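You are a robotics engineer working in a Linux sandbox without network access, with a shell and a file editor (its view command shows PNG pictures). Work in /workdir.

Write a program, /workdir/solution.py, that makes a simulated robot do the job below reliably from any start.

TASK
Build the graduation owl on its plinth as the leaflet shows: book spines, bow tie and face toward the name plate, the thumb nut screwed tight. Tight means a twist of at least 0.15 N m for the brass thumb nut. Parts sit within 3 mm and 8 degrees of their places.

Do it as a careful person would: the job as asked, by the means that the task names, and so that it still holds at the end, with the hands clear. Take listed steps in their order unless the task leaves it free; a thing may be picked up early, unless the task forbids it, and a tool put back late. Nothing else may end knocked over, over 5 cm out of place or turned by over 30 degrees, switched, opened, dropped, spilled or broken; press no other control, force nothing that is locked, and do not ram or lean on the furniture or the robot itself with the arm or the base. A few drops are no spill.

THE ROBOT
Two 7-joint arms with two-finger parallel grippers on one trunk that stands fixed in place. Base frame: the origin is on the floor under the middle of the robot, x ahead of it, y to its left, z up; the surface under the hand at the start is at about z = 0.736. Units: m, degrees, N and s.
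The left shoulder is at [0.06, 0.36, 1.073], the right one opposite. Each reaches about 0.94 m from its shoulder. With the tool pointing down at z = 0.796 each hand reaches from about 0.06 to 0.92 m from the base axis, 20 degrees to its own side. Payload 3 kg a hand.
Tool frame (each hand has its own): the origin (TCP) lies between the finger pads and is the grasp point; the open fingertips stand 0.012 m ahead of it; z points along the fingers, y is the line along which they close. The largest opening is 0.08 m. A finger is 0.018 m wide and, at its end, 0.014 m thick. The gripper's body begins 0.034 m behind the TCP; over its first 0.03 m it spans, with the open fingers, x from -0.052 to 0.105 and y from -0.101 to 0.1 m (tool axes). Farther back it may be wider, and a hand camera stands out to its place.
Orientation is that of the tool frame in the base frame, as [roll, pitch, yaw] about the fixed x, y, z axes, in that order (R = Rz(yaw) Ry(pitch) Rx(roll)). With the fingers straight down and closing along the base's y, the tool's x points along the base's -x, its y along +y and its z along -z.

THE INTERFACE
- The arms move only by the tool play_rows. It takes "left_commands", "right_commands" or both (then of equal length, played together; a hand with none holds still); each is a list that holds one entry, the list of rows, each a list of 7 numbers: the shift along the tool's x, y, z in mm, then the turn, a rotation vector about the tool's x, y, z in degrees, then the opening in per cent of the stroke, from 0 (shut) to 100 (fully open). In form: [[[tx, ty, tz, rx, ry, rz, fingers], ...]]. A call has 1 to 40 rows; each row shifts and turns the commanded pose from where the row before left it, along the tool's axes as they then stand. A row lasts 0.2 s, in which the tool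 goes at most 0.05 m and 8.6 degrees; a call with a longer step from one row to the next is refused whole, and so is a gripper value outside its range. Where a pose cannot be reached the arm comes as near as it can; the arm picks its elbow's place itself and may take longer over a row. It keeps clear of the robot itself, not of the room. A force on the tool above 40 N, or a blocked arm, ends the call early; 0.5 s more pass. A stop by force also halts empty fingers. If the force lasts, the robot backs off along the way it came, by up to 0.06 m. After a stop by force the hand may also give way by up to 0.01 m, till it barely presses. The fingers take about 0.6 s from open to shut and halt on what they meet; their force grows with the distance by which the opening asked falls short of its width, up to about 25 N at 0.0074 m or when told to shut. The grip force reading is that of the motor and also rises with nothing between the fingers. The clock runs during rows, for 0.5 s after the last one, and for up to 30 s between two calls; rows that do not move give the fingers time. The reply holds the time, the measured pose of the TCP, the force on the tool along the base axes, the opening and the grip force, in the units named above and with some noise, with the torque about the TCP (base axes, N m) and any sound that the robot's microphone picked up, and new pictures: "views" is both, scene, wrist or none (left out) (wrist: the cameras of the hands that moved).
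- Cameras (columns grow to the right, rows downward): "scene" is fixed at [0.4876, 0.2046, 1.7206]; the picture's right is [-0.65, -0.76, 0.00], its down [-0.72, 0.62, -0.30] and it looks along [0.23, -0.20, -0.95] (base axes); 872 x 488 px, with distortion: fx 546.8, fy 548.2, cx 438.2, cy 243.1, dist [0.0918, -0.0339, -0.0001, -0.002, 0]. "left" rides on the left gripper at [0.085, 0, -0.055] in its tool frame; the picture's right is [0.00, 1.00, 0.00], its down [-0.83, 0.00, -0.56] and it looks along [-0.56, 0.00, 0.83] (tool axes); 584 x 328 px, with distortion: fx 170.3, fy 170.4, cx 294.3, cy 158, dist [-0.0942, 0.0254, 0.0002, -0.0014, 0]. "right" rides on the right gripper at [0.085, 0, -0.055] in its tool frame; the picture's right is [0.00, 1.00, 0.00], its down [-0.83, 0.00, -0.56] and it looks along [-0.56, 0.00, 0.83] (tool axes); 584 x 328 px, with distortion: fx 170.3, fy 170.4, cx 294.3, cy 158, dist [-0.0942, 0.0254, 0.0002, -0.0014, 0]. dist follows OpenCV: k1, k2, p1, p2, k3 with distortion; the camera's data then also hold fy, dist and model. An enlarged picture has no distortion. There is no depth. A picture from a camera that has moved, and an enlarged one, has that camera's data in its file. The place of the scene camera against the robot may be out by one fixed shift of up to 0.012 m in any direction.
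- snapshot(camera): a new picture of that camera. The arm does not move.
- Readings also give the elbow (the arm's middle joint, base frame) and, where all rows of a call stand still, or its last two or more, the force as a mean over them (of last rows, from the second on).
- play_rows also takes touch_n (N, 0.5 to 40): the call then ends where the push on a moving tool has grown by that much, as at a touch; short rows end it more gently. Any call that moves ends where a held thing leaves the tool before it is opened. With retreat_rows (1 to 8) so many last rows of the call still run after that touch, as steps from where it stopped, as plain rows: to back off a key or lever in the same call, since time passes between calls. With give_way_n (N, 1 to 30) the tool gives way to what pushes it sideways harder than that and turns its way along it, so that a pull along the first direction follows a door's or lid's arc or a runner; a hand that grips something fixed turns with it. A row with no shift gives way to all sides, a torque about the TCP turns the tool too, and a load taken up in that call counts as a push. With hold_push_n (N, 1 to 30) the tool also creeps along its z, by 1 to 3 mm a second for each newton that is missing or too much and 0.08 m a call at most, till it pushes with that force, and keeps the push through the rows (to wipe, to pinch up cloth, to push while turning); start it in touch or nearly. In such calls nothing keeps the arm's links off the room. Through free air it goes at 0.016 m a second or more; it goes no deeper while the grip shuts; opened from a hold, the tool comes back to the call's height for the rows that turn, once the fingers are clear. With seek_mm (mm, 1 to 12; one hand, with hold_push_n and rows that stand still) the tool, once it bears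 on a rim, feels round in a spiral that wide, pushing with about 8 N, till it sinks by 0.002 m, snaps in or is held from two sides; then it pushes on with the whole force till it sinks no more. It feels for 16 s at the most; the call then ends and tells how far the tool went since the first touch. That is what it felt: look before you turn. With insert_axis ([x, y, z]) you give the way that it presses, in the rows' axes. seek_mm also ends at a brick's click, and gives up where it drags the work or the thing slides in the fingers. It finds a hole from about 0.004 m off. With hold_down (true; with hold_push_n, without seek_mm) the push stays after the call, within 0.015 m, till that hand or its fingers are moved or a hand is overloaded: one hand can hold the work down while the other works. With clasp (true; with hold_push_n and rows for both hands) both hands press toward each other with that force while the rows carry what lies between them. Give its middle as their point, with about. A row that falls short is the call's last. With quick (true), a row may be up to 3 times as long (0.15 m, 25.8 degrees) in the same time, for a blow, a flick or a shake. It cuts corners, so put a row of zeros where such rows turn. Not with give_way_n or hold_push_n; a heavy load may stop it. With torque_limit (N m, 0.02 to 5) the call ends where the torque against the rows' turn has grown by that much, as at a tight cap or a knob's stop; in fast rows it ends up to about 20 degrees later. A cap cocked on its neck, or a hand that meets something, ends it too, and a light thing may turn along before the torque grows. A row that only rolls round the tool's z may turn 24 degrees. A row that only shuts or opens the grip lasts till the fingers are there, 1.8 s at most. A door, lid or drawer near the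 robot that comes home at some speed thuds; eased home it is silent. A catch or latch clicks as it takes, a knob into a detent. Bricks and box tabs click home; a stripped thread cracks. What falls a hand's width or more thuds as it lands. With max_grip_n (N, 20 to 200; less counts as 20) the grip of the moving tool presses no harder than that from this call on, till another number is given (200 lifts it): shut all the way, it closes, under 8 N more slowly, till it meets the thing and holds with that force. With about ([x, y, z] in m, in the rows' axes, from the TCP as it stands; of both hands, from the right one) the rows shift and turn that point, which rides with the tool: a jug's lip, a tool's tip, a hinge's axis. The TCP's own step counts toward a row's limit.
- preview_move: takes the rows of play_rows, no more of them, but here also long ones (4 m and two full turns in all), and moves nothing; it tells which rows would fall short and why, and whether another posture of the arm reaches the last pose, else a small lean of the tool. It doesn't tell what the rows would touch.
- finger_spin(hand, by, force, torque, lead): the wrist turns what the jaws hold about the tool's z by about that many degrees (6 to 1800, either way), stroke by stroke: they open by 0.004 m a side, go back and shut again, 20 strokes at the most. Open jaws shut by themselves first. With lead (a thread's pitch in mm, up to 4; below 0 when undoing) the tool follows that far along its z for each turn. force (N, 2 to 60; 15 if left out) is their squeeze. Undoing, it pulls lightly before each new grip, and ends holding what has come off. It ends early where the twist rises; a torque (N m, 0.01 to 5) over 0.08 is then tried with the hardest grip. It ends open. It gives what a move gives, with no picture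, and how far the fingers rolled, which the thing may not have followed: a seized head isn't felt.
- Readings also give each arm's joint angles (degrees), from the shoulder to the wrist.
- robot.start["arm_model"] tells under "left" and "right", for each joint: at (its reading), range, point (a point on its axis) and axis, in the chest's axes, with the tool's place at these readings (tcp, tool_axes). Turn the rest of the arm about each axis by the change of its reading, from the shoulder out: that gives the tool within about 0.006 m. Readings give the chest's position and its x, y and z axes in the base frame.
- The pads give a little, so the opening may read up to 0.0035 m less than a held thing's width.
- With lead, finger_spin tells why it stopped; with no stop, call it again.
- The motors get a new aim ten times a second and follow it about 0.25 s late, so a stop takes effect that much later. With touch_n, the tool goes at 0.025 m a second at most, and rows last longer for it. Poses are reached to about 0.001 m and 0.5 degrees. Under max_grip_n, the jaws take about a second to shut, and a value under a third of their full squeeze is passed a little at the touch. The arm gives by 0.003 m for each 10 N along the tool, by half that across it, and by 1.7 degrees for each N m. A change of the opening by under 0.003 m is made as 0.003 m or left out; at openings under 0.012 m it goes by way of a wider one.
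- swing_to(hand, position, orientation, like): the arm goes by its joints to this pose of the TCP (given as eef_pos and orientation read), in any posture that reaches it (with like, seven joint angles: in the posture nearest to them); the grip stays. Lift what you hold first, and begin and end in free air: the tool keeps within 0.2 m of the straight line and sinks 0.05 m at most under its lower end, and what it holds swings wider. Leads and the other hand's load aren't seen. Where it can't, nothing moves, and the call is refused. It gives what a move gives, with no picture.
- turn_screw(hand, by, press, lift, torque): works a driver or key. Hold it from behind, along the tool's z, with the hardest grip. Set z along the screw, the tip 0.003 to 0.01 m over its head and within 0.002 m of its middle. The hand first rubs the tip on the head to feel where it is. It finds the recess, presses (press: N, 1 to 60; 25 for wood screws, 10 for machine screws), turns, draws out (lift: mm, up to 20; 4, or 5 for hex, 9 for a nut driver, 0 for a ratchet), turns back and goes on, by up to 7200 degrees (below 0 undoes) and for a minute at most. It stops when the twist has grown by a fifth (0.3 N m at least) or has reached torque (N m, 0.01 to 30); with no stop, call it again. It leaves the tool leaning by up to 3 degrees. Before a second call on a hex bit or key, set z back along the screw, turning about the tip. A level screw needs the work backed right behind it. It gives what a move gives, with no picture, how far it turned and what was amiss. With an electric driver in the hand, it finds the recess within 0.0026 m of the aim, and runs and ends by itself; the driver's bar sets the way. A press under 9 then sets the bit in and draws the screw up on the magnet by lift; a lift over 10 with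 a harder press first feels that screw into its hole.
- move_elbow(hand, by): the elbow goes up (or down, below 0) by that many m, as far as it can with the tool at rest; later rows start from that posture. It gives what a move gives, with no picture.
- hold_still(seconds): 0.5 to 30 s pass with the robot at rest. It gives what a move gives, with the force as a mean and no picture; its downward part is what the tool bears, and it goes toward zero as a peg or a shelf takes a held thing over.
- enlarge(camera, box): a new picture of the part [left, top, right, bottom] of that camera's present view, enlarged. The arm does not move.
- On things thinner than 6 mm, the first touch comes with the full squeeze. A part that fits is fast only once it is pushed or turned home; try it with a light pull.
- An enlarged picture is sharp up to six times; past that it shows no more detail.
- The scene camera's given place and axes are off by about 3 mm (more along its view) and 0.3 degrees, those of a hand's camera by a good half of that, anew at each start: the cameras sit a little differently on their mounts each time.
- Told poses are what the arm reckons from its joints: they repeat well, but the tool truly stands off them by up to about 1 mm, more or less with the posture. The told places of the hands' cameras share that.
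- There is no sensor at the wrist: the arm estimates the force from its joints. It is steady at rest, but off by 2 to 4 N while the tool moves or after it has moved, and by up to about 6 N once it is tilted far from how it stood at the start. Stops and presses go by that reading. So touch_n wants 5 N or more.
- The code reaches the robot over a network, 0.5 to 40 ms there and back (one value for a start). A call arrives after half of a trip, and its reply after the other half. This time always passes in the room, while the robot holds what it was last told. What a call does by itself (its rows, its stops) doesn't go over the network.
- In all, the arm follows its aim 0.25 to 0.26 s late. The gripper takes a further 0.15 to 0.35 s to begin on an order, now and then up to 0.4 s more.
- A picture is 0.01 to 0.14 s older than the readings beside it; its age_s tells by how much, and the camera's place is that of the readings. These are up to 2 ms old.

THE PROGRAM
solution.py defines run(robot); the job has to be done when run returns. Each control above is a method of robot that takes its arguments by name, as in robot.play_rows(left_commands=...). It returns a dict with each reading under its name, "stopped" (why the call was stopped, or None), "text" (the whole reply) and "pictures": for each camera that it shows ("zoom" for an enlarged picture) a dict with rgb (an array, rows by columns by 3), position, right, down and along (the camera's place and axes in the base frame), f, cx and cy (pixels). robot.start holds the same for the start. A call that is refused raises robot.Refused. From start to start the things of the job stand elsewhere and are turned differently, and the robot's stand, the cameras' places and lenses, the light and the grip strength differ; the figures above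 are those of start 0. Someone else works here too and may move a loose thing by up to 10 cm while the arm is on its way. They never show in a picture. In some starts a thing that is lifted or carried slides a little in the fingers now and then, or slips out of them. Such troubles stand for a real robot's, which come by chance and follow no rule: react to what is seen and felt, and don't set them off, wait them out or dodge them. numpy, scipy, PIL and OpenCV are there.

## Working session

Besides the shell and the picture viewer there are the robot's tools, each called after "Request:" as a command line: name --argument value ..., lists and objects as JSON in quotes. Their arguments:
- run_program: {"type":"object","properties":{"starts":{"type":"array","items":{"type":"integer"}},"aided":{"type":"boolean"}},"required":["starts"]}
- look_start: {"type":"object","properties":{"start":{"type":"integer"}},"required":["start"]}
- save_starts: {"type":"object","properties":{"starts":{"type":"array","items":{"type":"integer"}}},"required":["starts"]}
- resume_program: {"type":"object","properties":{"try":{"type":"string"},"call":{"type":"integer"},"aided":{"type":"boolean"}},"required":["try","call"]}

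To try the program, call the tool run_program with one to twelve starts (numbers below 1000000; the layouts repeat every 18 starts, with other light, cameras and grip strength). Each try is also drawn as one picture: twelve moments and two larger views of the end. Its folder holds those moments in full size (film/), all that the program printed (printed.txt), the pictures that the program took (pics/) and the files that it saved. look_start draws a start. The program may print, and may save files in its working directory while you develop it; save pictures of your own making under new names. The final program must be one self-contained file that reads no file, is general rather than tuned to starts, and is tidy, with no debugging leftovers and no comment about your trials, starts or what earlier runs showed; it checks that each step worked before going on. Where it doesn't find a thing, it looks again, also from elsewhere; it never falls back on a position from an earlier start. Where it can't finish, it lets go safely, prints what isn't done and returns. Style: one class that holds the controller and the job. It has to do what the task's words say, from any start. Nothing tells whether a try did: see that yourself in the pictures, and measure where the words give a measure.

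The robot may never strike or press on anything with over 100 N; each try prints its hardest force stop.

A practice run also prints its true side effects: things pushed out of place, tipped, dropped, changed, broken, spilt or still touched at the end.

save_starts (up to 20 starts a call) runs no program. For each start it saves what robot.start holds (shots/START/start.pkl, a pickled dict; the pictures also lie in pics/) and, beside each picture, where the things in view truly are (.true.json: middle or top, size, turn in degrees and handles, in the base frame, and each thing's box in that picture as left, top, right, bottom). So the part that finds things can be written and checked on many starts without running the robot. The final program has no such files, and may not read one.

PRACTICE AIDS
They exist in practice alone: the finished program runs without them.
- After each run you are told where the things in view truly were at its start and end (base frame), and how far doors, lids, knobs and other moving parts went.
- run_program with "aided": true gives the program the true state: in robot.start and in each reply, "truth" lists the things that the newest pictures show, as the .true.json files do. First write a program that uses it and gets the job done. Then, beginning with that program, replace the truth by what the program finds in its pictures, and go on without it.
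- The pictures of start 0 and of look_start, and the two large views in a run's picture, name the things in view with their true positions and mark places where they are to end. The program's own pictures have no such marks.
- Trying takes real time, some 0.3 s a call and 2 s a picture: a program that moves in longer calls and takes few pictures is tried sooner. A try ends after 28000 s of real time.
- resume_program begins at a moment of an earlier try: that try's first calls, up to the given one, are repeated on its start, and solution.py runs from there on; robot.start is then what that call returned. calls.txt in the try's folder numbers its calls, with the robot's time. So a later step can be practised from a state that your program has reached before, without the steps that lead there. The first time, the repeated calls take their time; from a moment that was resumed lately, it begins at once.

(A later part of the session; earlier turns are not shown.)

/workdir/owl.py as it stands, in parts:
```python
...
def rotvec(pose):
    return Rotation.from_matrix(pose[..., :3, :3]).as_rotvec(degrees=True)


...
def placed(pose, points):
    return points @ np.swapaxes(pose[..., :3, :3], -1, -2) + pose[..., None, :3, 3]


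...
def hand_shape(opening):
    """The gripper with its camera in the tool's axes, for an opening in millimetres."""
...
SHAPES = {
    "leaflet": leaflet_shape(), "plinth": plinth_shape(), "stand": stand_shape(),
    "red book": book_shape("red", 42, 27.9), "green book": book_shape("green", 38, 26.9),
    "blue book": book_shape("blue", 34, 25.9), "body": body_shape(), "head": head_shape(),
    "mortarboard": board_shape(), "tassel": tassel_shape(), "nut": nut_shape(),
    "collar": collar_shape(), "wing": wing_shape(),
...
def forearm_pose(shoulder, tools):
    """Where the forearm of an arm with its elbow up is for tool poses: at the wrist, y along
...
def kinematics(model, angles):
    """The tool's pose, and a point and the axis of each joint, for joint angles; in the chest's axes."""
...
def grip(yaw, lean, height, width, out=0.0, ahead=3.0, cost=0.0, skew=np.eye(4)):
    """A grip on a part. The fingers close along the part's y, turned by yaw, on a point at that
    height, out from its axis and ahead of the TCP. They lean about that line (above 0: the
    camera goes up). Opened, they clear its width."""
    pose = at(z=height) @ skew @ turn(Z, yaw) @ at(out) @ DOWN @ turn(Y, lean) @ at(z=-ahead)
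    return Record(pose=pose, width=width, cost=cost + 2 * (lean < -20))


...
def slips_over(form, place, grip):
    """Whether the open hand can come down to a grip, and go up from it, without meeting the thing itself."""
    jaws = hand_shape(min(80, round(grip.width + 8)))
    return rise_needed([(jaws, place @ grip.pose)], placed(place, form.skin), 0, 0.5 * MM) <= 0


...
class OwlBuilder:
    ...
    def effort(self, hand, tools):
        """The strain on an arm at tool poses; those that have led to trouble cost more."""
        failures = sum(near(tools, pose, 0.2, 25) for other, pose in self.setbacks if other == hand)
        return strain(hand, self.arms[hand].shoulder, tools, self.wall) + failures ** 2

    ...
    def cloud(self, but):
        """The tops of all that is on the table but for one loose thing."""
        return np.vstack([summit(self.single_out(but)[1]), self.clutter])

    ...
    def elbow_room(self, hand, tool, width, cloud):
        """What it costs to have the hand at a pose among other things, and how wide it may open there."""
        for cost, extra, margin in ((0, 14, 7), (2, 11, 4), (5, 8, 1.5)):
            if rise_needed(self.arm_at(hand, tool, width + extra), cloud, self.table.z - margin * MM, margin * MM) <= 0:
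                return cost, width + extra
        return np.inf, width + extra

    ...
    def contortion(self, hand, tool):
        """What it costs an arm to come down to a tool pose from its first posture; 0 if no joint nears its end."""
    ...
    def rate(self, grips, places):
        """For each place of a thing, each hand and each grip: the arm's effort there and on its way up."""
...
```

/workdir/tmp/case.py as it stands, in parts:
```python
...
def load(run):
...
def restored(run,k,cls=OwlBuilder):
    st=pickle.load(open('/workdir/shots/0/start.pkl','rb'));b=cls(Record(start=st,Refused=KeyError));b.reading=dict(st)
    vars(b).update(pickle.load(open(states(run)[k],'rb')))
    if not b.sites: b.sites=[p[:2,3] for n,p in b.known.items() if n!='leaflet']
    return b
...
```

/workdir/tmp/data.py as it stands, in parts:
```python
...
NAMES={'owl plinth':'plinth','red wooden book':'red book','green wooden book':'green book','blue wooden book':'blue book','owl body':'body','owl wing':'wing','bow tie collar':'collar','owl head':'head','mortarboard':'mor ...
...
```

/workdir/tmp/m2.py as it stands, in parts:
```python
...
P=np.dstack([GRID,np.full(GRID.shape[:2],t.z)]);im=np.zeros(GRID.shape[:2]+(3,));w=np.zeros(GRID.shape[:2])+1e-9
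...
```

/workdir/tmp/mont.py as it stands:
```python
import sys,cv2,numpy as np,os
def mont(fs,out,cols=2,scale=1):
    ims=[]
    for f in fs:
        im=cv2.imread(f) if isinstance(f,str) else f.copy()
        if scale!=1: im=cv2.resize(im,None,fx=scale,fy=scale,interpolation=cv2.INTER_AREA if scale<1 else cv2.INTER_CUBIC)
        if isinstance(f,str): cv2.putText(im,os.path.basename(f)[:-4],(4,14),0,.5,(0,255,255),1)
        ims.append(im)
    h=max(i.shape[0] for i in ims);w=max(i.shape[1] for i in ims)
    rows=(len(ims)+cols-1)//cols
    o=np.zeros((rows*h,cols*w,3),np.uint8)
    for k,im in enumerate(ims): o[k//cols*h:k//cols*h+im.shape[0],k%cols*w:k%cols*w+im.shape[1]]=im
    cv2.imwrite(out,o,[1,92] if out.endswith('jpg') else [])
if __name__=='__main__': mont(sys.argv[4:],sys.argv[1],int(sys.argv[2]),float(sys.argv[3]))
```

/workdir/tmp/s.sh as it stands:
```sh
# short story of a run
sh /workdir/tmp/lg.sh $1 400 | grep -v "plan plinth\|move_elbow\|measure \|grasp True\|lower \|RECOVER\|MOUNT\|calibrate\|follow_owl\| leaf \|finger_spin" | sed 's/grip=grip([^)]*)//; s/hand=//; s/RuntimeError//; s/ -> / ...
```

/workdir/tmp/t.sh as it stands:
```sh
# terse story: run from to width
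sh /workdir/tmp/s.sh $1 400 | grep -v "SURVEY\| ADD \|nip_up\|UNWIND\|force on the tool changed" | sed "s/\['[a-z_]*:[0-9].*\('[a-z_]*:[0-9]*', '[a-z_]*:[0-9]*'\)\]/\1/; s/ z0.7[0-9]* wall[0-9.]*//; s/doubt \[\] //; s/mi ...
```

```bash
cd /workdir/tmp && export OMP_NUM_THREADS=1; cat > q1.py <<'E'
from sim import *
b=restored('044_start1042',4,Sim);P=b.known['body'];print(b.arms['left'].shoulder,b.table.z)
for lean in (43,50,54,58,62,66,70):
  for h in (30,36,42):
    G=[grip(yaw,lean,h,55,0,4) for yaw in range(0,360,10)]
    R=b.rate(G,[P])[0];T=np.array([P@g.pose for g in G]);e=b.effort('left',T)
    low=placed(T[0],hand_shape(63).corners)[:,2].min()-b.table.z
    k=e.argmin()
    print(lean,h,'rate',R.min().round(1),'effort',e.min().round(1),'low',round(low*1e3,1),'room',b.elbow_room('left',T[k],55,b.cloud('body')),'cont',b.contortion('left',T[k]),slips_over(SHAPES['body'],P,G[k]))
E
python3 q1.py; python3 m2.py 044_start1042 >/dev/null 2>&1; ls m.jpg
```

```text
[0.1 0.4 1.1] 0.7393972606968824
43 30 rate inf effort inf low 17.7 room (0, 69) cont 540.8267887424252 True
43 36 rate inf effort inf low 23.7 room (0, 69) cont 235.43986855947216 True
43 42 rate inf effort inf low 29.7 room (0, 69) cont 413.1621129712517 True
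50 30 rate inf effort inf low 17.6 room (5, 63) cont 403.7452045235061 True
50 36 rate inf effort inf low 23.6 room (2, 66) cont 344.76799178444094 True
50 42 rate inf effort inf low 29.6 room (0, 69) cont 349.87136249314347 True
54 30 rate inf effort inf low 17.4 room (5, 63) cont 443.02203943931 True
54 36 rate inf effort inf low 23.4 room (5, 63) cont 461.55769645084297 True
54 42 rate inf effort inf low 29.4 room (2, 66) cont 235.95574741530413 True
58 30 rate inf effort inf low 12.4 room (inf, 63) cont 389.0927461873407 True
58 36 rate inf effort inf low 18.4 room (inf, 63) cont 350.200806582851 True
58 42 rate inf effort inf low 24.4 room (5, 63) cont 363.26151532150595 True
62 30 rate inf effort inf low 7.6 room (inf, 63) cont 529.6436688084086 True
62 36 rate inf effort inf low 13.6 room (inf, 63) cont 402.9195275365528 True
62 42 rate inf effort inf low 19.6 room (inf, 63) cont 390.70215280331627 True
66 30 rate inf effort inf low 2.9 room (inf, 63) cont 403.22680096948153 True
66 36 rate inf effort inf low 8.9 room (inf, 63) cont 385.02537754959394 True
66 42 rate inf effort inf low 14.9 room (inf, 63) cont 492.5630863009365 True
70 30 rate inf effort inf low -1.7 room (inf, 63) cont 368.2465772152018 True
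70 36 rate inf effort inf low 4.3 room (inf, 63) cont 758.053654453304 True
70 42 rate inf effort inf low 10.3 room (inf, 63) cont 416.1445433494273 True
m.jpg
```

View /workdir/tmp/m.jpg

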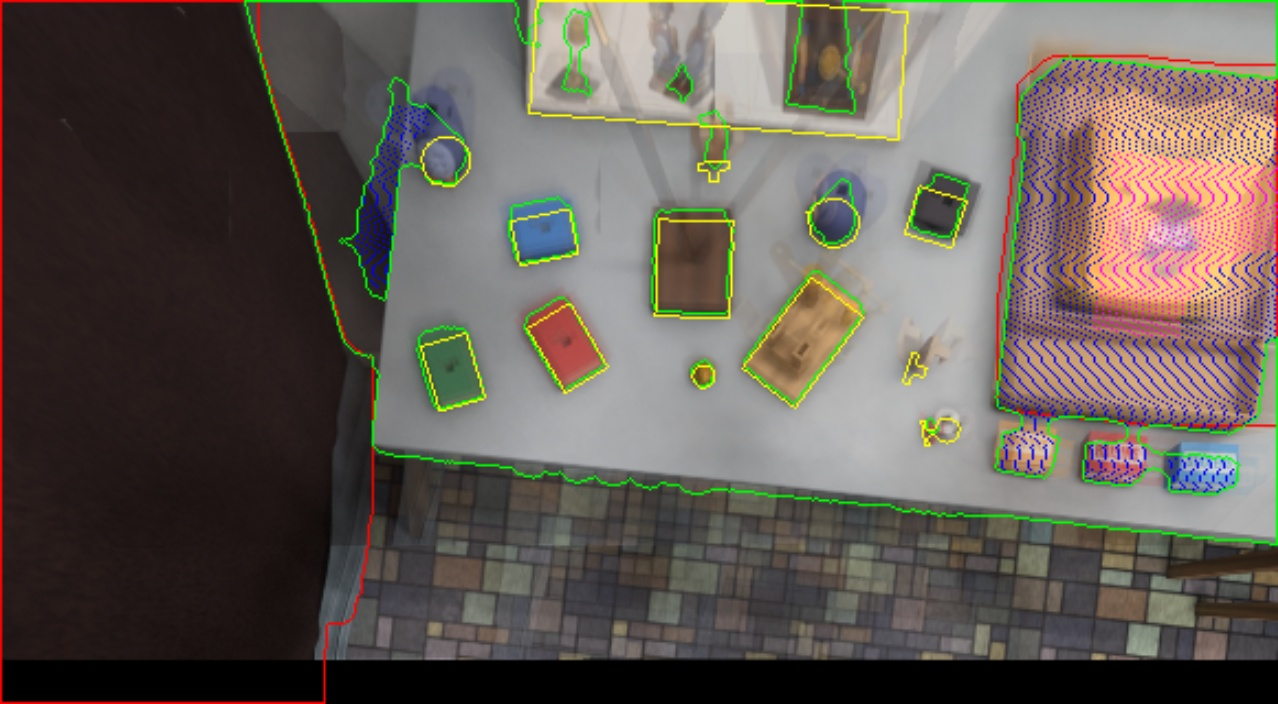

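```bash
cd /workdir/tmp && export OMP_NUM_THREADS=1; cat > q1.py <<'E'
from sim import *
np.set_printoptions(precision=3)
b=restored('044_start1042',4,Sim);P=b.known['body'];S=b.arms['left'].shoulder;print(S,b.table.z,norm(P[:3,3]+(0,0,.03)-S))
m=b.arms['left'].model;print(np.array(m['range']),np.array(m['point']),m['at'])
for lean in (35,43,50,54,58,62,66,70):
  for h in (30,42):
    G=[grip(yaw,lean,h,55,0,4) for yaw in range(0,360,10)]
    T=np.array([P@g.pose for g in G]);arm=forearm_pose(S,T);span=norm(arm[:,:3,3]-S,axis=1);k=span.argmin()
    # true IK
    from scipy.optimize import least_squares
    goal=inv(b.chest)@T[k];lo,hi=np.transpose(m['range'])
    def f(a):
        t=kinematics(m,a)[0];return np.r_[(t-goal)[:3,3]*1e3,3*rotvec(goal@inv(t)),1e-3*(a-m['at'])]
    r=least_squares(f,m['at'],bounds=(lo+2,hi-2))
    print(lean,h,span[k].round(4),norm(r.fun[:6]).round(1),r.x.round(0),b.contortion('left',T[k]))
E
python3 q1.py
```

```text
[0.06  0.36  1.073] 0.7393972606968824 0.956718120559564
[[-164.  164.]
 [ -99.   99.]
 [-164.  164.]
 [   6.  174.]
 [-164.  164.]
 [ -33.  179.]
 [-209.  119.]] [[0.06  0.36  0.   ]
 [0.06  0.36  0.   ]
 [0.028 0.363 0.314]
 [0.108 0.347 0.323]
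 [0.482 0.273 0.229]
 [0.482 0.273 0.229]
 [0.569 0.256 0.122]] [6.17, -5.91, 5.18, 121.78, 0.62, 64.1, 11.24]
35 30 0.737 50.5 [ 21.  85. -34.  45.  90.  23. 117.] 18.407973614129514
35 42 0.7342 49.8 [ 21.  83. -35.  46.  90.  24. 117.] 19.010108673723494
43 30 0.7299 35.2 [ 19.  87. -31.  40.  90.  18. 117.] 18.73863101522967
43 42 0.7265 34.0 [ 20.  85. -31.  42.  90.  18. 117.] 5.57938614575632
50 30 0.7283 24.2 [ 17.  90. -29.  34.  90.  13. 117.] 10.541011522968109
50 42 0.7245 22.3 [ 18.  88. -29.  36.  90.  14. 117.] 5.354655626200363
54 30 0.7293 20.0 [ 16.  93. -28.  30.  90.  11. 117.] 20.618037307146196
54 42 0.7253 17.4 [ 17.  91. -28.  32.  90.  11. 117.] 6.342422148150595
58 30 0.7313 9.3 [  13.   97.  -37.   28.   -6.    6. -128.] 30.539614588066684
58 42 0.7272 5.4 [  13.   97.  -38.   27.   -1.    7. -132.] 6.180382120135528
62 30 0.7325 11.1 [  -7.   97.   49.   26. -129.   32.  -90.] 26.839235096690544
62 42 0.7286 5.5 [ -8.  97.  49.  28.  16.  13. 103.] 5.93029507360405
66 30 0.7338 10.6 [  -7.   97.   48.   27. -137.   32.  -83.] 26.94524926277585
66 42 0.7298 6.8 [  -7.   97.   51.   27. -138.   33.  -85.] 6.250894673515807
70 30 0.735 14.1 [ 13.  97. -48.  27. 140.  43.  75.] 30.479861117377347
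70 42 0.7311 6.3 [  -7.   97.   51.   27. -145.   34.  -78.] 6.353851113585485
```

```bash
cd /workdir/tmp && cat data.py | head -40; ls ../shots | tr '\n' ' '; ls ../shots/16 ../shots/16/pics
```

```text
import sys; sys.path[:0]=['/workdir','/workdir/tmp']
import pickle,time
from owl import *
from mont import mont
np.set_printoptions(precision=2,suppress=True,linewidth=170)
NAMES={'owl plinth':'plinth','red wooden book':'red book','green wooden book':'green book','blue wooden book':'blue book','owl body':'body','owl wing':'wing','bow tie collar':'collar','owl head':'head','mortarboard':'mortarboard','gold tassel':'tassel','brass thumb nut':'nut','wing stand':'stand','owl leaflet':'leaflet'}
def tpose(t):
    n=NAMES[t['name']]; m=SHAPES[n].middle
    if n=='leaflet': m=np.array([0,.0965,.1325])
    return n,shift(*t['centre'])@turn(Z,t['yaw'])@shift(*-m)
def survey(i):
    S=pickle.load(open(f'/workdir/runs/009_start{i}/survey.pkl','rb'))
    T=[tpose(t) for t in S['truth'].values() if t['name'] in NAMES and t['tilt']<3]
    return S,T
def close():
    L=[l for l in pickle.load(open('/workdir/runs/004_start9/log.pkl','rb')) if 'dist' not in l[2]]
    def F(n,x,y,yaw,z=0):
        m=SHAPES[n].middle; return shift(x,y,.731+z)@turn(Z,yaw)@shift(-m[0],-m[1],0)
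    return {n:(F(n,*a),L[i:j]) for n,a,i,j in [('red book',(.554,.433,12),0,5),('body',(.666,.517,-21),5,10),('head',(.697,.432,-3),10,15),('wing',(.669,.356,24),15,20),('collar',(.616,.169,61),20,25),('nut',(.669,-.037,0),25,30),('tassel',(.669,.067,-96,.046),30,35),('mortarboard',(.763,.032,169),35,39),('plinth',(.73,.178,-36),41,51)]}
def show(v): return np.clip(v.rgb[...,::-1]*165,0,255).astype(np.uint8).copy()
def draw(v,items,others=(),im=None,crop=False,s=1):
    im=show(v) if im is None else im
    if s!=1: im=cv2.resize(im,None,fx=s,fy=s,interpolation=cv2.INTER_CUBIC)
    for form,pose in items:
        p=visible_edges(form,pose,v,others,2000)[0]
        for u in (project(v,p)+.5)*s-.5: cv2.circle(im,tuple(np.round(u*16).astype(int)),6,(0,255,0),-1,cv2.LINE_AA,4)
    if crop:
        q=project(v,placed(pose,form.corners))*s;c=(q.min(0)+q.max(0))/2
        im=cv2.getRectSubPix(im,(crop,crop),tuple(np.round(c)+.5))
    return im
def dif(a,b):
    return np.r_[(a[:3,3]-b[:3,3])*1000,rotvec(a@inv(b))]
def calib(S):
    off={}
    for h in HANDS:
        out=[]
        for hh,tool,op,z in S['fingers']:
            if hh!=h: continue
            f=pad_shape(op*1000);v=make_view(z)
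            best=max((fit(f,tool@at(0,dy,dz),[v],(3,3,3,.01,.01,.01),reach=3*MM) for dy in(-2,0,2) for dz in (-2,0,2)),key=lambda a:a[1])
0 1 10 11 12 13 14 15 16 17 18 19 2 20 21 22 23 24 25 26 27 28 29 3 30 31 32 33 34 35 4 5 6 7 8 9 ../shots/16:
pics
start.pkl

../shots/16/pics:
000_left.json
000_left.png
000_left.true.json
000_right.json
000_right.png
000_right.true.json
000_scene.json
000_scene.png
000_scene.true.json
```

Request:
save_starts --starts '[3004,3022,3040,3058,3076,3094,3112,3130,3148,3166,3184,3202,3220,3238,3256,3274,3292,3310,3328,3346]'

```text
shots/3004: start.pkl, pics/000_scene.true.json, pics/000_right.true.json, pics/000_left.true.json
shots/3022: start.pkl, pics/000_scene.true.json, pics/000_right.true.json, pics/000_left.true.json
shots/3040: start.pkl, pics/000_scene.true.json, pics/000_right.true.json, pics/000_left.true.json
shots/3058: start.pkl, pics/000_scene.true.json, pics/000_right.true.json, pics/000_left.true.json
shots/3076: start.pkl, pics/000_scene.true.json, pics/000_right.true.json, pics/000_left.true.json
shots/3094: start.pkl, pics/000_scene.true.json, pics/000_right.true.json, pics/000_left.true.json
shots/3112: start.pkl, pics/000_scene.true.json, pics/000_right.true.json, pics/000_left.true.json
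shots/3130: start.pkl, pics/000_scene.true.json, pics/000_right.true.json, pics/000_left.true.json
shots/3148: start.pkl, pics/000_scene.true.json, pics/000_right.true.json, pics/000_left.true.json
shots/3166: start.pkl, pics/000_scene.true.json, pics/000_right.true.json, pics/000_left.true.json
shots/3184: start.pkl, pics/000_scene.true.json, pics/000_right.true.json, pics/000_left.true.json
shots/3202: start.pkl, pics/000_scene.true.json, pics/000_right.true.json, pics/000_left.true.json
shots/3220: start.pkl, pics/000_scene.true.json, pics/000_right.true.json, pics/000_left.true.json
shots/3238: start.pkl, pics/000_scene.true.json, pics/000_right.true.json, pics/000_left.true.json
shots/3256: start.pkl, pics/000_scene.true.json, pics/000_right.true.json, pics/000_left.true.json
shots/3274: start.pkl, pics/000_scene.true.json, pics/000_right.true.json, pics/000_left.true.json
shots/3292: start.pkl, pics/000_scene.true.json, pics/000_right.true.json, pics/000_left.true.json
shots/3310: start.pkl, pics/000_scene.true.json, pics/000_right.true.json, pics/000_left.true.json
shots/3328: start.pkl, pics/000_scene.true.json, pics/000_right.true.json, pics/000_left.true.json
shots/3346: start.pkl, pics/000_scene.true.json, pics/000_right.true.json, pics/000_left.true.json
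```

```bash
cd /workdir/tmp && cat > far.py <<'E'
from data import *
import json,glob
def truth(i):
    T={}
    for f in glob.glob(f'/workdir/shots/{i}/pics/*.true.json'):
        j=json.load(open(f));j=j if isinstance(j,list) else j.get('things')
        for t in j:
            if t['name'] in NAMES: T[NAMES[t['name']],round(t['centre'][0],2),round(t['centre'][1],2)]=t
    return T
if __name__=='__main__':
  for i in sorted(int(d.split('/')[-1]) for d in glob.glob('/workdir/shots/*')):
    if len(sys.argv)>1 and not int(sys.argv[1])<=i<=int(sys.argv[2]): continue
    T=truth(i);L=sorted(((min(norm(np.array(t['centre'])-(.06,s*.36,1.073)) for s in(1,-1)),k[0]) for k,t in T.items() if k[0] not in('leaflet','stand')),reverse=True)
    print(i,i%18,len(T),' '.join(f'{n[:5]}{d:.3f}' for d,n in L[:3]),end=' | ')
E
python3 far.py
```

```text
0 0 13 head0.881 morta0.870 wing0.837 | 1 1 13 wing0.894 nut0.892 head0.855 | 2 2 13 green0.892 nut0.881 morta0.862 | 3 3 13 morta0.831 plint0.824 body0.821 | 4 4 13 colla0.916 nut0.912 head0.846 | 5 5 13 head0.923 green0.899 plint0.823 | 6 6 13 blue 0.950 head0.888 green0.827 | 7 7 13 morta0.827 tasse0.815 body0.809 | 8 8 12 nut0.924 head0.882 colla0.880 | 9 9 13 morta0.845 plint0.800 wing0.782 | 10 10 13 colla0.911 wing0.905 blue 0.852 | 11 11 13 blue 0.910 head0.862 morta0.853 | 12 12 12 colla0.926 head0.889 wing0.844 | 13 13 13 nut0.908 green0.904 wing0.887 | 14 14 13 blue 0.914 body0.871 wing0.841 | 15 15 13 head0.928 nut0.906 morta0.849 | 16 16 13 wing0.936 body0.906 blue 0.855 | 17 17 13 wing0.898 nut0.827 colla0.823 | 18 0 13 morta0.906 wing0.863 head0.862 | 19 1 13 wing0.895 nut0.894 head0.857 | 20 2 13 green0.894 nut0.883 morta0.865 | 21 3 13 morta0.828 plint0.822 body0.818 | 22 4 13 colla0.915 nut0.911 head0.845 | 23 5 13 head0.925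 green0.899 plint0.824 | 24 6 12 blue 0.948 head0.886 green0.824 | 25 7 12 morta0.825 tasse0.812 body0.807 | 26 8 13 nut0.925 head0.883 colla0.881 | 27 9 13 morta0.839 plint0.796 wing0.776 | 28 10 13 colla0.912 wing0.906 blue 0.854 | 29 11 13 blue 0.915 head0.866 morta0.857 | 30 12 13 colla0.925 head0.888 wing0.842 | 31 13 13 nut0.904 green0.900 wing0.883 | 32 14 13 blue 0.915 body0.872 wing0.842 | 33 15 12 head0.933 nut0.911 morta0.854 | 34 16 12 wing0.946 body0.907 head0.886 | 35 17 13 wing0.900 nut0.830 colla0.826 | 3004 16 13 wing1.001 body0.955 head0.912 | 3022 16 12 wing0.948 body0.909 head0.887 | 3040 16 13 wing0.952 body0.913 head0.891 | 3058 16 13 wing0.937 body0.907 blue 0.856 | 3076 16 13 wing1.003 body0.957 head0.915 | 3094 16 12 wing1.001 body0.956 head0.913 | 3112 16 13 wing0.940 body0.910 blue 0.860 | 3130 16 13 wing0.940 body0.911 blue 0.860 | 3148 16 13 wing0.952 body0.914 head0.892 | 3166 16 13 wing0.937 body0.907 blue 0.856 | 3184 16 13 wing0.947 body0.908 head0.886 | 3202 16 13 wing0.939 body0.909 blue 0.858 | 3220 16 13 wing1.002 body0.956 head0.914 | 3238 16 13 wing0.946 body0.907 head0.885 | 3256 16 13 wing0.935 body0.905 blue 0.854 | 3274 16 13 wing0.938 body0.908 blue 0.857 | 3292 16 13 wing0.947 body0.908 head0.886 | 3310 16 13 wing1.003 body0.957 head0.914 | 3328 16 13 wing0.935 body0.906 blue 0.854 | 3346 16 13 wing0.948 body0.909 head0.887 | 
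```

Request:
save_starts --starts '[4000,4001,4002,4003,4004,4005,4006,4007,4008,4009,4010,4011,4013,4014,4015,4016,4017,4018,4019,4020]'

```text
shots/4000: start.pkl, pics/000_scene.true.json, pics/000_right.true.json, pics/000_left.true.json
shots/4001: start.pkl, pics/000_scene.true.json, pics/000_right.true.json, pics/000_left.true.json
shots/4002: start.pkl, pics/000_scene.true.json, pics/000_right.true.json, pics/000_left.true.json
shots/4003: start.pkl, pics/000_scene.true.json, pics/000_right.true.json, pics/000_left.true.json
shots/4004: start.pkl, pics/000_scene.true.json, pics/000_right.true.json, pics/000_left.true.json
shots/4005: start.pkl, pics/000_scene.true.json, pics/000_right.true.json, pics/000_left.true.json
shots/4006: start.pkl, pics/000_scene.true.json, pics/000_right.true.json, pics/000_left.true.json
shots/4007: start.pkl, pics/000_scene.true.json, pics/000_right.true.json, pics/000_left.true.json
shots/4008: start.pkl, pics/000_scene.true.json, pics/000_right.true.json, pics/000_left.true.json
shots/4009: start.pkl, pics/000_scene.true.json, pics/000_right.true.json, pics/000_left.true.json
shots/4010: start.pkl, pics/000_scene.true.json, pics/000_right.true.json, pics/000_left.true.json
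shots/4011: start.pkl, pics/000_scene.true.json, pics/000_right.true.json, pics/000_left.true.json
shots/4013: start.pkl, pics/000_scene.true.json, pics/000_right.true.json, pics/000_left.true.json
shots/4014: start.pkl, pics/000_scene.true.json, pics/000_right.true.json, pics/000_left.true.json
shots/4015: start.pkl, pics/000_scene.true.json, pics/000_right.true.json, pics/000_left.true.json
shots/4016: start.pkl, pics/000_scene.true.json, pics/000_right.true.json, pics/000_left.true.json
shots/4017: start.pkl, pics/000_scene.true.json, pics/000_right.true.json, pics/000_left.true.json
shots/4018: start.pkl, pics/000_scene.true.json, pics/000_right.true.json, pics/000_left.true.json
shots/4019: start.pkl, pics/000_scene.true.json, pics/000_right.true.json, pics/000_left.true.json
shots/4020: start.pkl, pics/000_scene.true.json, pics/000_right.true.json, pics/000_left.true.json
```

Request:
save_starts --starts '[4021,4022,4023,4024,4025,4026,4027,4028,4029,4031,4032,4033,4034,4035,4036,4037,4038,4039,4040,4041]'

```text
shots/4021: start.pkl, pics/000_scene.true.json, pics/000_right.true.json, pics/000_left.true.json
shots/4022: start.pkl, pics/000_scene.true.json, pics/000_right.true.json, pics/000_left.true.json
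shots/4023: start.pkl, pics/000_scene.true.json, pics/000_right.true.json, pics/000_left.true.json
shots/4024: start.pkl, pics/000_scene.true.json, pics/000_right.true.json, pics/000_left.true.json
shots/4025: start.pkl, pics/000_scene.true.json, pics/000_right.true.json, pics/000_left.true.json
shots/4026: start.pkl, pics/000_scene.true.json, pics/000_right.true.json, pics/000_left.true.json
shots/4027: start.pkl, pics/000_scene.true.json, pics/000_right.true.json, pics/000_left.true.json
shots/4028: start.pkl, pics/000_scene.true.json, pics/000_right.true.json, pics/000_left.true.json
shots/4029: start.pkl, pics/000_scene.true.json, pics/000_right.true.json, pics/000_left.true.json
shots/4031: start.pkl, pics/000_scene.true.json, pics/000_right.true.json, pics/000_left.true.json
shots/4032: start.pkl, pics/000_scene.true.json, pics/000_right.true.json, pics/000_left.true.json
shots/4033: start.pkl, pics/000_scene.true.json, pics/000_right.true.json, pics/000_left.true.json
shots/4034: start.pkl, pics/000_scene.true.json, pics/000_right.true.json, pics/000_left.true.json
shots/4035: start.pkl, pics/000_scene.true.json, pics/000_right.true.json, pics/000_left.true.json
shots/4036: start.pkl, pics/000_scene.true.json, pics/000_right.true.json, pics/000_left.true.json
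shots/4037: start.pkl, pics/000_scene.true.json, pics/000_right.true.json, pics/000_left.true.json
shots/4038: start.pkl, pics/000_scene.true.json, pics/000_right.true.json, pics/000_left.true.json
shots/4039: start.pkl, pics/000_scene.true.json, pics/000_right.true.json, pics/000_left.true.json
shots/4040: start.pkl, pics/000_scene.true.json, pics/000_right.true.json, pics/000_left.true.json
shots/4041: start.pkl, pics/000_scene.true.json, pics/000_right.true.json, pics/000_left.true.json
```

Request:
save_starts --starts '[4042,4043,4044,4045,4046,4047,4049,4050,4051,4052,4053,4054,4055,4056,4057,4058,4059,4060,4061,4062]'

```text
shots/4042: start.pkl, pics/000_scene.true.json, pics/000_right.true.json, pics/000_left.true.json
shots/4043: start.pkl, pics/000_scene.true.json, pics/000_right.true.json, pics/000_left.true.json
shots/4044: start.pkl, pics/000_scene.true.json, pics/000_right.true.json, pics/000_left.true.json
shots/4045: start.pkl, pics/000_scene.true.json, pics/000_right.true.json, pics/000_left.true.json
shots/4046: start.pkl, pics/000_scene.true.json, pics/000_right.true.json, pics/000_left.true.json
shots/4047: start.pkl, pics/000_scene.true.json, pics/000_right.true.json, pics/000_left.true.json
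shots/4049: start.pkl, pics/000_scene.true.json, pics/000_right.true.json, pics/000_left.true.json
shots/4050: start.pkl, pics/000_scene.true.json, pics/000_right.true.json, pics/000_left.true.json
shots/4051: start.pkl, pics/000_scene.true.json, pics/000_right.true.json, pics/000_left.true.json
shots/4052: start.pkl, pics/000_scene.true.json, pics/000_right.true.json, pics/000_left.true.json
shots/4053: start.pkl, pics/000_scene.true.json, pics/000_right.true.json, pics/000_left.true.json
shots/4054: start.pkl, pics/000_scene.true.json, pics/000_right.true.json, pics/000_left.true.json
shots/4055: start.pkl, pics/000_scene.true.json, pics/000_right.true.json, pics/000_left.true.json
shots/4056: start.pkl, pics/000_scene.true.json, pics/000_right.true.json, pics/000_left.true.json
shots/4057: start.pkl, pics/000_scene.true.json, pics/000_right.true.json, pics/000_left.true.json
shots/4058: start.pkl, pics/000_scene.true.json, pics/000_right.true.json, pics/000_left.true.json
shots/4059: start.pkl, pics/000_scene.true.json, pics/000_right.true.json, pics/000_left.true.json
shots/4060: start.pkl, pics/000_scene.true.json, pics/000_right.true.json, pics/000_left.true.json
shots/4061: start.pkl, pics/000_scene.true.json, pics/000_right.true.json, pics/000_left.true.json
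shots/4062: start.pkl, pics/000_scene.true.json, pics/000_right.true.json, pics/000_left.true.json
```

Request:
save_starts --starts '[4063,4064,4065,4067,4068,4069,4070,4071,4072,4073,4074,4075,4076,4077,4078,4079,4080,4081,4082,4083]'

```text
shots/4063: start.pkl, pics/000_scene.true.json, pics/000_right.true.json, pics/000_left.true.json
shots/4064: start.pkl, pics/000_scene.true.json, pics/000_right.true.json, pics/000_left.true.json
shots/4065: start.pkl, pics/000_scene.true.json, pics/000_right.true.json, pics/000_left.true.json
shots/4067: start.pkl, pics/000_scene.true.json, pics/000_right.true.json, pics/000_left.true.json
shots/4068: start.pkl, pics/000_scene.true.json, pics/000_right.true.json, pics/000_left.true.json
shots/4069: start.pkl, pics/000_scene.true.json, pics/000_right.true.json, pics/000_left.true.json
shots/4070: start.pkl, pics/000_scene.true.json, pics/000_right.true.json, pics/000_left.true.json
shots/4071: start.pkl, pics/000_scene.true.json, pics/000_right.true.json, pics/000_left.true.json
shots/4072: start.pkl, pics/000_scene.true.json, pics/000_right.true.json, pics/000_left.true.json
shots/4073: start.pkl, pics/000_scene.true.json, pics/000_right.true.json, pics/000_left.true.json
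shots/4074: start.pkl, pics/000_scene.true.json, pics/000_right.true.json, pics/000_left.true.json
shots/4075: start.pkl, pics/000_scene.true.json, pics/000_right.true.json, pics/000_left.true.json
shots/4076: start.pkl, pics/000_scene.true.json, pics/000_right.true.json, pics/000_left.true.json
shots/4077: start.pkl, pics/000_scene.true.json, pics/000_right.true.json, pics/000_left.true.json
shots/4078: start.pkl, pics/000_scene.true.json, pics/000_right.true.json, pics/000_left.true.json
shots/4079: start.pkl, pics/000_scene.true.json, pics/000_right.true.json, pics/000_left.true.json
shots/4080: start.pkl, pics/000_scene.true.json, pics/000_right.true.json, pics/000_left.true.json
shots/4081: start.pkl, pics/000_scene.true.json, pics/000_right.true.json, pics/000_left.true.json
shots/4082: start.pkl, pics/000_scene.true.json, pics/000_right.true.json, pics/000_left.true.json
shots/4083: start.pkl, pics/000_scene.true.json, pics/000_right.true.json, pics/000_left.true.json
```

Request:
save_starts --starts '[4085,4086,4087,4088,4089,4090,4091,4092,4093,4094,4095,4096,4097,4098,4099,4100,4101,4103,4104,4105]'

```text
shots/4085: start.pkl, pics/000_scene.true.json, pics/000_right.true.json, pics/000_left.true.json
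shots/4086: start.pkl, pics/000_scene.true.json, pics/000_right.true.json, pics/000_left.true.json
shots/4087: start.pkl, pics/000_scene.true.json, pics/000_right.true.json, pics/000_left.true.json
shots/4088: start.pkl, pics/000_scene.true.json, pics/000_right.true.json, pics/000_left.true.json
shots/4089: start.pkl, pics/000_scene.true.json, pics/000_right.true.json, pics/000_left.true.json
shots/4090: start.pkl, pics/000_scene.true.json, pics/000_right.true.json, pics/000_left.true.json
shots/4091: start.pkl, pics/000_scene.true.json, pics/000_right.true.json, pics/000_left.true.json
shots/4092: start.pkl, pics/000_scene.true.json, pics/000_right.true.json, pics/000_left.true.json
shots/4093: start.pkl, pics/000_scene.true.json, pics/000_right.true.json, pics/000_left.true.json
shots/4094: start.pkl, pics/000_scene.true.json, pics/000_right.true.json, pics/000_left.true.json
shots/4095: start.pkl, pics/000_scene.true.json, pics/000_right.true.json, pics/000_left.true.json
shots/4096: start.pkl, pics/000_scene.true.json, pics/000_right.true.json, pics/000_left.true.json
shots/4097: start.pkl, pics/000_scene.true.json, pics/000_right.true.json, pics/000_left.true.json
shots/4098: start.pkl, pics/000_scene.true.json, pics/000_right.true.json, pics/000_left.true.json
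shots/4099: start.pkl, pics/000_scene.true.json, pics/000_right.true.json, pics/000_left.true.json
shots/4100: start.pkl, pics/000_scene.true.json, pics/000_right.true.json, pics/000_left.true.json
shots/4101: start.pkl, pics/000_scene.true.json, pics/000_right.true.json, pics/000_left.true.json
shots/4103: start.pkl, pics/000_scene.true.json, pics/000_right.true.json, pics/000_left.true.json
shots/4104: start.pkl, pics/000_scene.true.json, pics/000_right.true.json, pics/000_left.true.json
shots/4105: start.pkl, pics/000_scene.true.json, pics/000_right.true.json, pics/000_left.true.json
```

```bash
cd /workdir/tmp && cat > far2.py <<'E'
from far import *
I=sorted(int(d.split('/')[-1]) for d in glob.glob('/workdir/shots/*'))
for l in range(18):
    R=[]
    for i in I:
        if i%18==l:
            T=truth(i);L=sorted(((min(norm(np.array(t['centre'])-(.06,s*.36,1.073)) for s in(1,-1)),k[0]) for k,t in T.items() if k[0] not in('leaflet','stand')),reverse=True)
            R.append((L[0][0],i,L[0][1],L[1]))
    R.sort();print(l,R[-1][2],' '.join(f'{d*1e3:.0f}' for d,*_ in R),'| worst',R[-1][1],R[-1][3][1],round(R[-1][3][0]*1e3))
E
python3 far2.py
```

```text
0 mortarboard 881 883 901 902 902 904 904 906 | worst 18 wing 863
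1 wing 889 890 890 891 894 894 895 895 | worst 4105 nut 894
2 green book 889 892 892 893 894 895 895 | worst 4052 nut 884
3 mortarboard 828 829 829 831 832 833 835 | worst 4089 plinth 827
4 collar 913 915 915 915 916 916 917 918 | worst 4000 nut 914
5 head 921 922 922 923 923 923 925 925 | worst 4037 green book 900
6 blue book 898 901 901 902 904 948 949 950 | worst 6 head 888
7 mortarboard 825 826 827 828 829 829 830 831 | worst 4093 tassel 818
8 nut 923 924 925 925 925 926 929 930 | worst 4058 head 887
9 mortarboard 839 839 840 840 841 843 843 845 | worst 9 plinth 800
10 collar 910 911 911 912 913 913 914 914 | worst 4078 wing 908
11 blue book 910 910 911 914 914 915 915 915 | worst 4007 head 867
12 collar 923 924 925 925 926 926 927 927 | worst 4098 head 890
13 nut 904 907 907 907 907 908 909 909 | worst 4063 green book 904
14 blue book 914 915 916 917 917 917 918 919 | worst 4100 body 875
15 head 928 928 930 930 930 931 933 934 | worst 4047 nut 911
16 wing 935 935 936 937 937 938 939 940 940 946 946 947 947 948 948 952 952 1001 1001 1002 1003 1003 | worst 3310 body 957
17 wing 898 899 899 900 900 901 901 904 | worst 4085 nut 834
```

```bash
cd /workdir && for d in runs/0{2[6-9],3*,4[0-4]}_*; do [ -f $d/log.txt ] && awk -v d=${d#runs/} '/INJECT/{inj=NR} /slipped out|turned in the hand/ && /RAISED/ {if(NR-inj>3){match($0,/the [a-z ]* has [a-z]*/); s=s " |" $1 " " substr($0,RSTART+4,RLENGTH-4)}} /END real/{e=$NF} END{if(s!="")print d, "built",e, s}' $d/log.txt; done | sed 's/ has//g'; ls -d runs/0{2[6-9],3*,4[0-4]}_* | wc -l
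```

```text
026_start1 built 6  |494 collar slipped
031_start1 built 11  |156 green book slipped
031_start2 built 11  |76 red book slipped |483 mortarboard turned |550 mortarboard turned
032_start39 built 5  |353 body slipped
032_start45 built 2  |545 blue book turned |605 blue book slipped
034_start1001 built 11  |291 body slipped |538 wing turned |620 second wing slipped |675 second wing slipped |1152 mortarboard turned
034_start1003 built 1  |82 red book slipped
034_start1004 built 11  |430 wing slipped |752 second wing slipped |1004 plinth turned |1196 tassel turned
034_start1005 built 2  |190 blue book slipped
036_start1007 built 11  |161 green book turned |318 plinth slipped |723 nut slipped
037_start1024 built 3  |151 green book slipped |262 body slipped |510 body slipped |627 body slipped |847 body slipped |906 body slipped
039_start1024 built 3  |568 body turned
044_start1011 built 11  |654 collar turned
044_start1013 built 11  |189 body slipped |312 body slipped
044_start1016 built 11  |2115 second wing slipped
044_start1042 built 3  |67 red book slipped
56
```

```bash
cd /workdir && sh tmp/t.sh 044_start1016 0 9999 150 | grep -v "plan \|PUT_DOWN" | grep -n "red book\|head" | awk 'NR<=6 || /head/' | head -40
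```

```text
2:55 examine red book #2 q1.50 (859.1,408.6,739.4 y-110.1 t0.0) err[0.1 0.6 -0.6 y-0 T0]
6:94 INJECT DROP red book (718.0,118.1,958.6 y105.0 t0.2)
8:97 RAISED ('the red book has slipped out of the hand') 'reach:1137', 'follow:1131'
9:138 identify 13s doubt ['red book'] missing ['wing'] #13 q1.37
10:143 examine red book None 
11:195 identify 14s doubt ['red book'] #14 q1.35
121:2434 INJECT DROP head (768.7,252.2,878.6 y2.3 t5.2)
123:2437 RAISED ('the head has slipped out of the hand') 'reach:1137', 'follow:1131'
124:2481 identify 14s doubt ['head'] #150 q1.13
125:2486 examine head None 
126:2536 identify 9s doubt ['head'] #151 q1.15
127:2540 examine head None 
128:2581 identify 14s doubt ['head'] #152 q1.16
129:2590 examine head None 
130:2640 identify 8s doubt ['head'] #153 q1.17
131:2646 examine head None 
132:2646 RAISED ('the head is not to be seen') ['add:1957', 'bring:1928']
133:2688 identify 13s doubt ['head'] #154 q1.17
134:2693 examine head None 
135:2743 identify 8s doubt ['head'] #155 q1.14
136:2748 examine head #156 q0.80 (668.0,3.2,744.8 y13.7 t2.6) err[-1.6 -3.1 -1.0 y129 T163]
143:2802 RAISED ('the head does not go onto the plinth') ['mount:1874', 'insert:1749']
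145:2848 identify 2s doubt ['head'] #171 q1.17
146:2853 examine head #172 q1.23 (664.2,82.3,780.1 y-171.9 t180.0) err[0.6 -0.9 -1.9 y-1 T178]
147:2853 FISH_OUT head
150:2914 identify 6s doubt ['head'] #176 q1.15
151:2919 examine head #177 q1.29 (654.9,136.6,765.1 y-178.0 t82.0) err[-2.9 -0.2 -1.1 y14 T81]
```

```bash
cd /workdir && cat tmp/ex1.py; sed -n 139,144p runs/044_start1016/calls.txt | cut -c1-150; grep -A1 "identify" runs/044_start1016/log.txt | grep -o "^ *[0-9]* \|red \[[^]]*\]\|head\[[^]]*\]" | tr '\n' ' ' | cut -c1-600; ls runs/044_start1016/pics | wc -l;  sh tmp/t.sh 044_start1016 2915 3100 150 | head -30
```

```text
from case import *
import sys,time,os
np.set_printoptions(precision=1,suppress=True)
def err(c,p):
    n=c['name'];T=c['truth'].get(n.replace('second ',''))
    if not T: return None
    m=placed(p,SHAPES[n].middle[None])[0];t=min(T,key=lambda t:norm(t['centre']-m));sym=SYMMETRY.get(n,360)
    return norm(m-t['centre'])*1e3,(np.degrees(np.arctan2(p[1,0],p[0,0]))-t['yaw']+sym/2)%sym-sym/2,np.degrees(np.arccos(np.clip(p[2,2],-1,1))),t['tilt']
if __name__=='__main__':
  for d in sorted(glob.glob('/workdir/runs/03[1-9]*')):
    if not os.path.exists(d+'/cases.pkl'): continue
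    D=load(d.split('/')[-1])
    for c in D['cases']:
        n=c['name']
        if c['kind']!='examine' or n not in ('body','head'): continue
        e=err(c,c['known'][n])
        if not e or e[3]<5: continue
        V=views(D,c);pose=c['guess'];form=SHAPES[n];o=others(c);t=time.time()
        g=[pose@turn(Z,y) for y in (-20,0,20)]
        q0,p0=locate(n,g,V,o,6*MM)
        g+=turned_about(n,placed(pose,form.solids[0].corners).mean(0)[:2],c['z'],RESTS[n])
        q1,p1=locate(n,g,V,o,6*MM)
        print(d[14:],c['k'],n,f'{q0:.2f}',np.array(err(c,p0)),f'{q1:.2f}',np.array(err(c,p1)),f'{time.time()-t:.0f}s',flush=True)
139 175.5 s play_rows
140 175.6 s enlarge
141 180.3 s play_rows
142 184.2 s play_rows
143 184.2 s enlarge
144 188.1 s play_rows
  50    50  red [-2.5 -1.0 1.1 y0 T0] head[-1.6 -1.3 1.1 y6 T0]  138   138  head[-1.6 -1.3 1.7 y6 T0] red [-0.5 -0.2 -8.3 y180 T22]  195   195  head[-1.6 -1.3 1.7 y6 T0] red [-1.6 0.1 -0.8 y180 T22]  242   242  head[-1.6 -1.3 1.7 y6 T0] red [3.6 2.2 -3.9 y-12 T22]  299   299  head[-1.6 -1.3 1.7 y6 T0] red [-1.8 0.3 -1.0 y179 T22]  347   347  head[-1.6 -1.3 1.7 y6 T0] red [-0.9 -0.3 -8.3 y180 T22]  404   404  head[-1.6 -1.3 1.7 y6 T0] red [-1.6 0.1 -1.6 y180 T22]  451   451  head[-1.6 -1.3 1.7 y6 T0] red [-1.4 -0.2 -5.2 y-1 T22]  506   506  head[-1.6 -1.3 1.7 y6 T0] red [-1.5 -0.1 -2.3 y179 T22
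4526
2919 examine head #177 q1.29 (654.9,136.6,765.1 y-178.0 t82.0) err[-2.9 -0.2 -1.1 y14 T81]
2919 plan head cost=4.41 left  L
2931 plan head cost=3.60 left  L
2947 plan mortarboard cost=6.25 left  L
2959 grasp False #188 q1.35 moved [0.3 0. -1.3 -0.1 -0.1 -0.] (764.2,-114.5,761.7 y40.4 t0.1) err[0.2 -0.5 0.7 y0 T0] op55.4
2959 plan mortarboard cost=0.00 left  L
2965 INJECT DROP mortarboard (695.6,318.3,966.0 y-150.3 t0.2)
2968 RAISED ('the mortarboard has slipped out of the hand') 'reach:1137', 'follow:1131'
3011 identify 1s doubt ['mortarboard'] #189 q1.20
3016 examine mortarboard #190 q1.38 (784.6,320.2,756.1 y-129.5 t180.0) err[-0.4 0.2 0.1 y-1 T180]
3016 plan mortarboard cost=inf
3016 FISH_OUT mortarboard
3016 plan mortarboard cost=63.21 left  L
3027 grasp False #193 q1.64 moved [-4.7 1. 3.2 -7.8 2.1 -12.6] (784.3,315.7,775.9 y-114.7 t177.8) err[1.3 3.0 -0.1 y-7 T180] op55.0
3027 SET_ASIDE
3029 follow FAILED left (659.9,149.6,777.0 y90.0 t120.2) aim (659.6,150.1,774.5 y90.0 t120.0)  [3.4, -1.4, 3.8]
3072 identify 1s doubt ['mortarboard'] #194 q1.19
3077 examine mortarboard #195 q1.25 (660.5,126.7,740.1 y90.2 t0.0) err[0.5 -0.3 0.1 y0 T0]
3077 plan mortarboard cost=0.00 left  L
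3088 plan mortarboard cost=0.00 left  L
```

```bash
cd /workdir && awk '$1>=2919 && $1<=2947' runs/044_start1016/log.txt | grep -v "plan \|!!" | cut -c1-170; cd runs/044_start1016/ov; python3 /workdir/tmp/mont.py /workdir/tmp/m.jpg 2 0.55 177.jpg 179.jpg 180.jpg 185.jpg
```

```text
2919 3132   examine head #177 q1.29 (654.9,136.6,765.1 y-178.0 t82.0) err[-2.9 -0.2 -1.1 y14 T81]
2922 3139  measure head #178 q1.56 (655.1,137.5,765.5 y-175.8 t81.7) moved [ 0.2  0.9  0.4  0.4 11.3  1.8] err[-3.4 0.7 -0.4 y16 T81]
2925 3143  measure head #179 q1.49 (655.0,137.6,766.1 y-174.6 t81.7) moved [-0.1  0.2  0.6 -0.   6.3  0.8] err[-3.7 0.8 0.4 y17 T81]
2931 3151  grasp True #180 q1.17 moved [-0.2  0.   1.  -0.2  0.4 -0.3] (655.4,138.1,785.7 y-174.1 t81.3) err[-3.4 1.3 -0.9 y18 T81] op54.5
2931 3151  MOUNT (659.4,323.9,866.7 y29.8 t0.1)
2937 3163   measure plinth #181 q1.46 (659.4,324.0,741.6 y29.7 t0.1) moved [-0.2  0.3  0.8 -0.   0.  -0.1] err[-0.5 -1.2 1.1 y-0 T0]
2938 3163   grasp True #182 q1.25 moved [ 0.5  0.3  0.8 -0.3  0.3 -0. ] (719.0,323.1,993.2 y29.6 t0.5) err[3.7 -1.5 1.2 y92 T1] op54.2
2940 3167   grasp True #183 q1.35 moved [ 0.3 -0.1  0.6 -0.2  0.5  0.1] (659.3,324.0,948.6 y29.6 t0.6) err[3.8 -1.7 1.7 y92 T1] op54.2
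2942 3171   lower 44.00 -> 44.34 2s
2943 3171   grasp True #184 q1.53 moved [-0.4  0.  -0.4 -0.3 -0.   0.1] (659.3,324.5,911.7 y29.8 t0.3) err[4.0 -1.3 0.7 y92 T0] op54.2
2944 3174   lower 0.00 -> -0.10 5s
2947 3177   measure head #185 q1.48 (659.8,324.3,867.1 y28.0 t0.6) moved [ 0.5  0.1 -0.4 -0.2 -0.4 -1.7] err[4.2 -1.4 1.2 y90 T0]
2947 3177 ADD mortarboard
```

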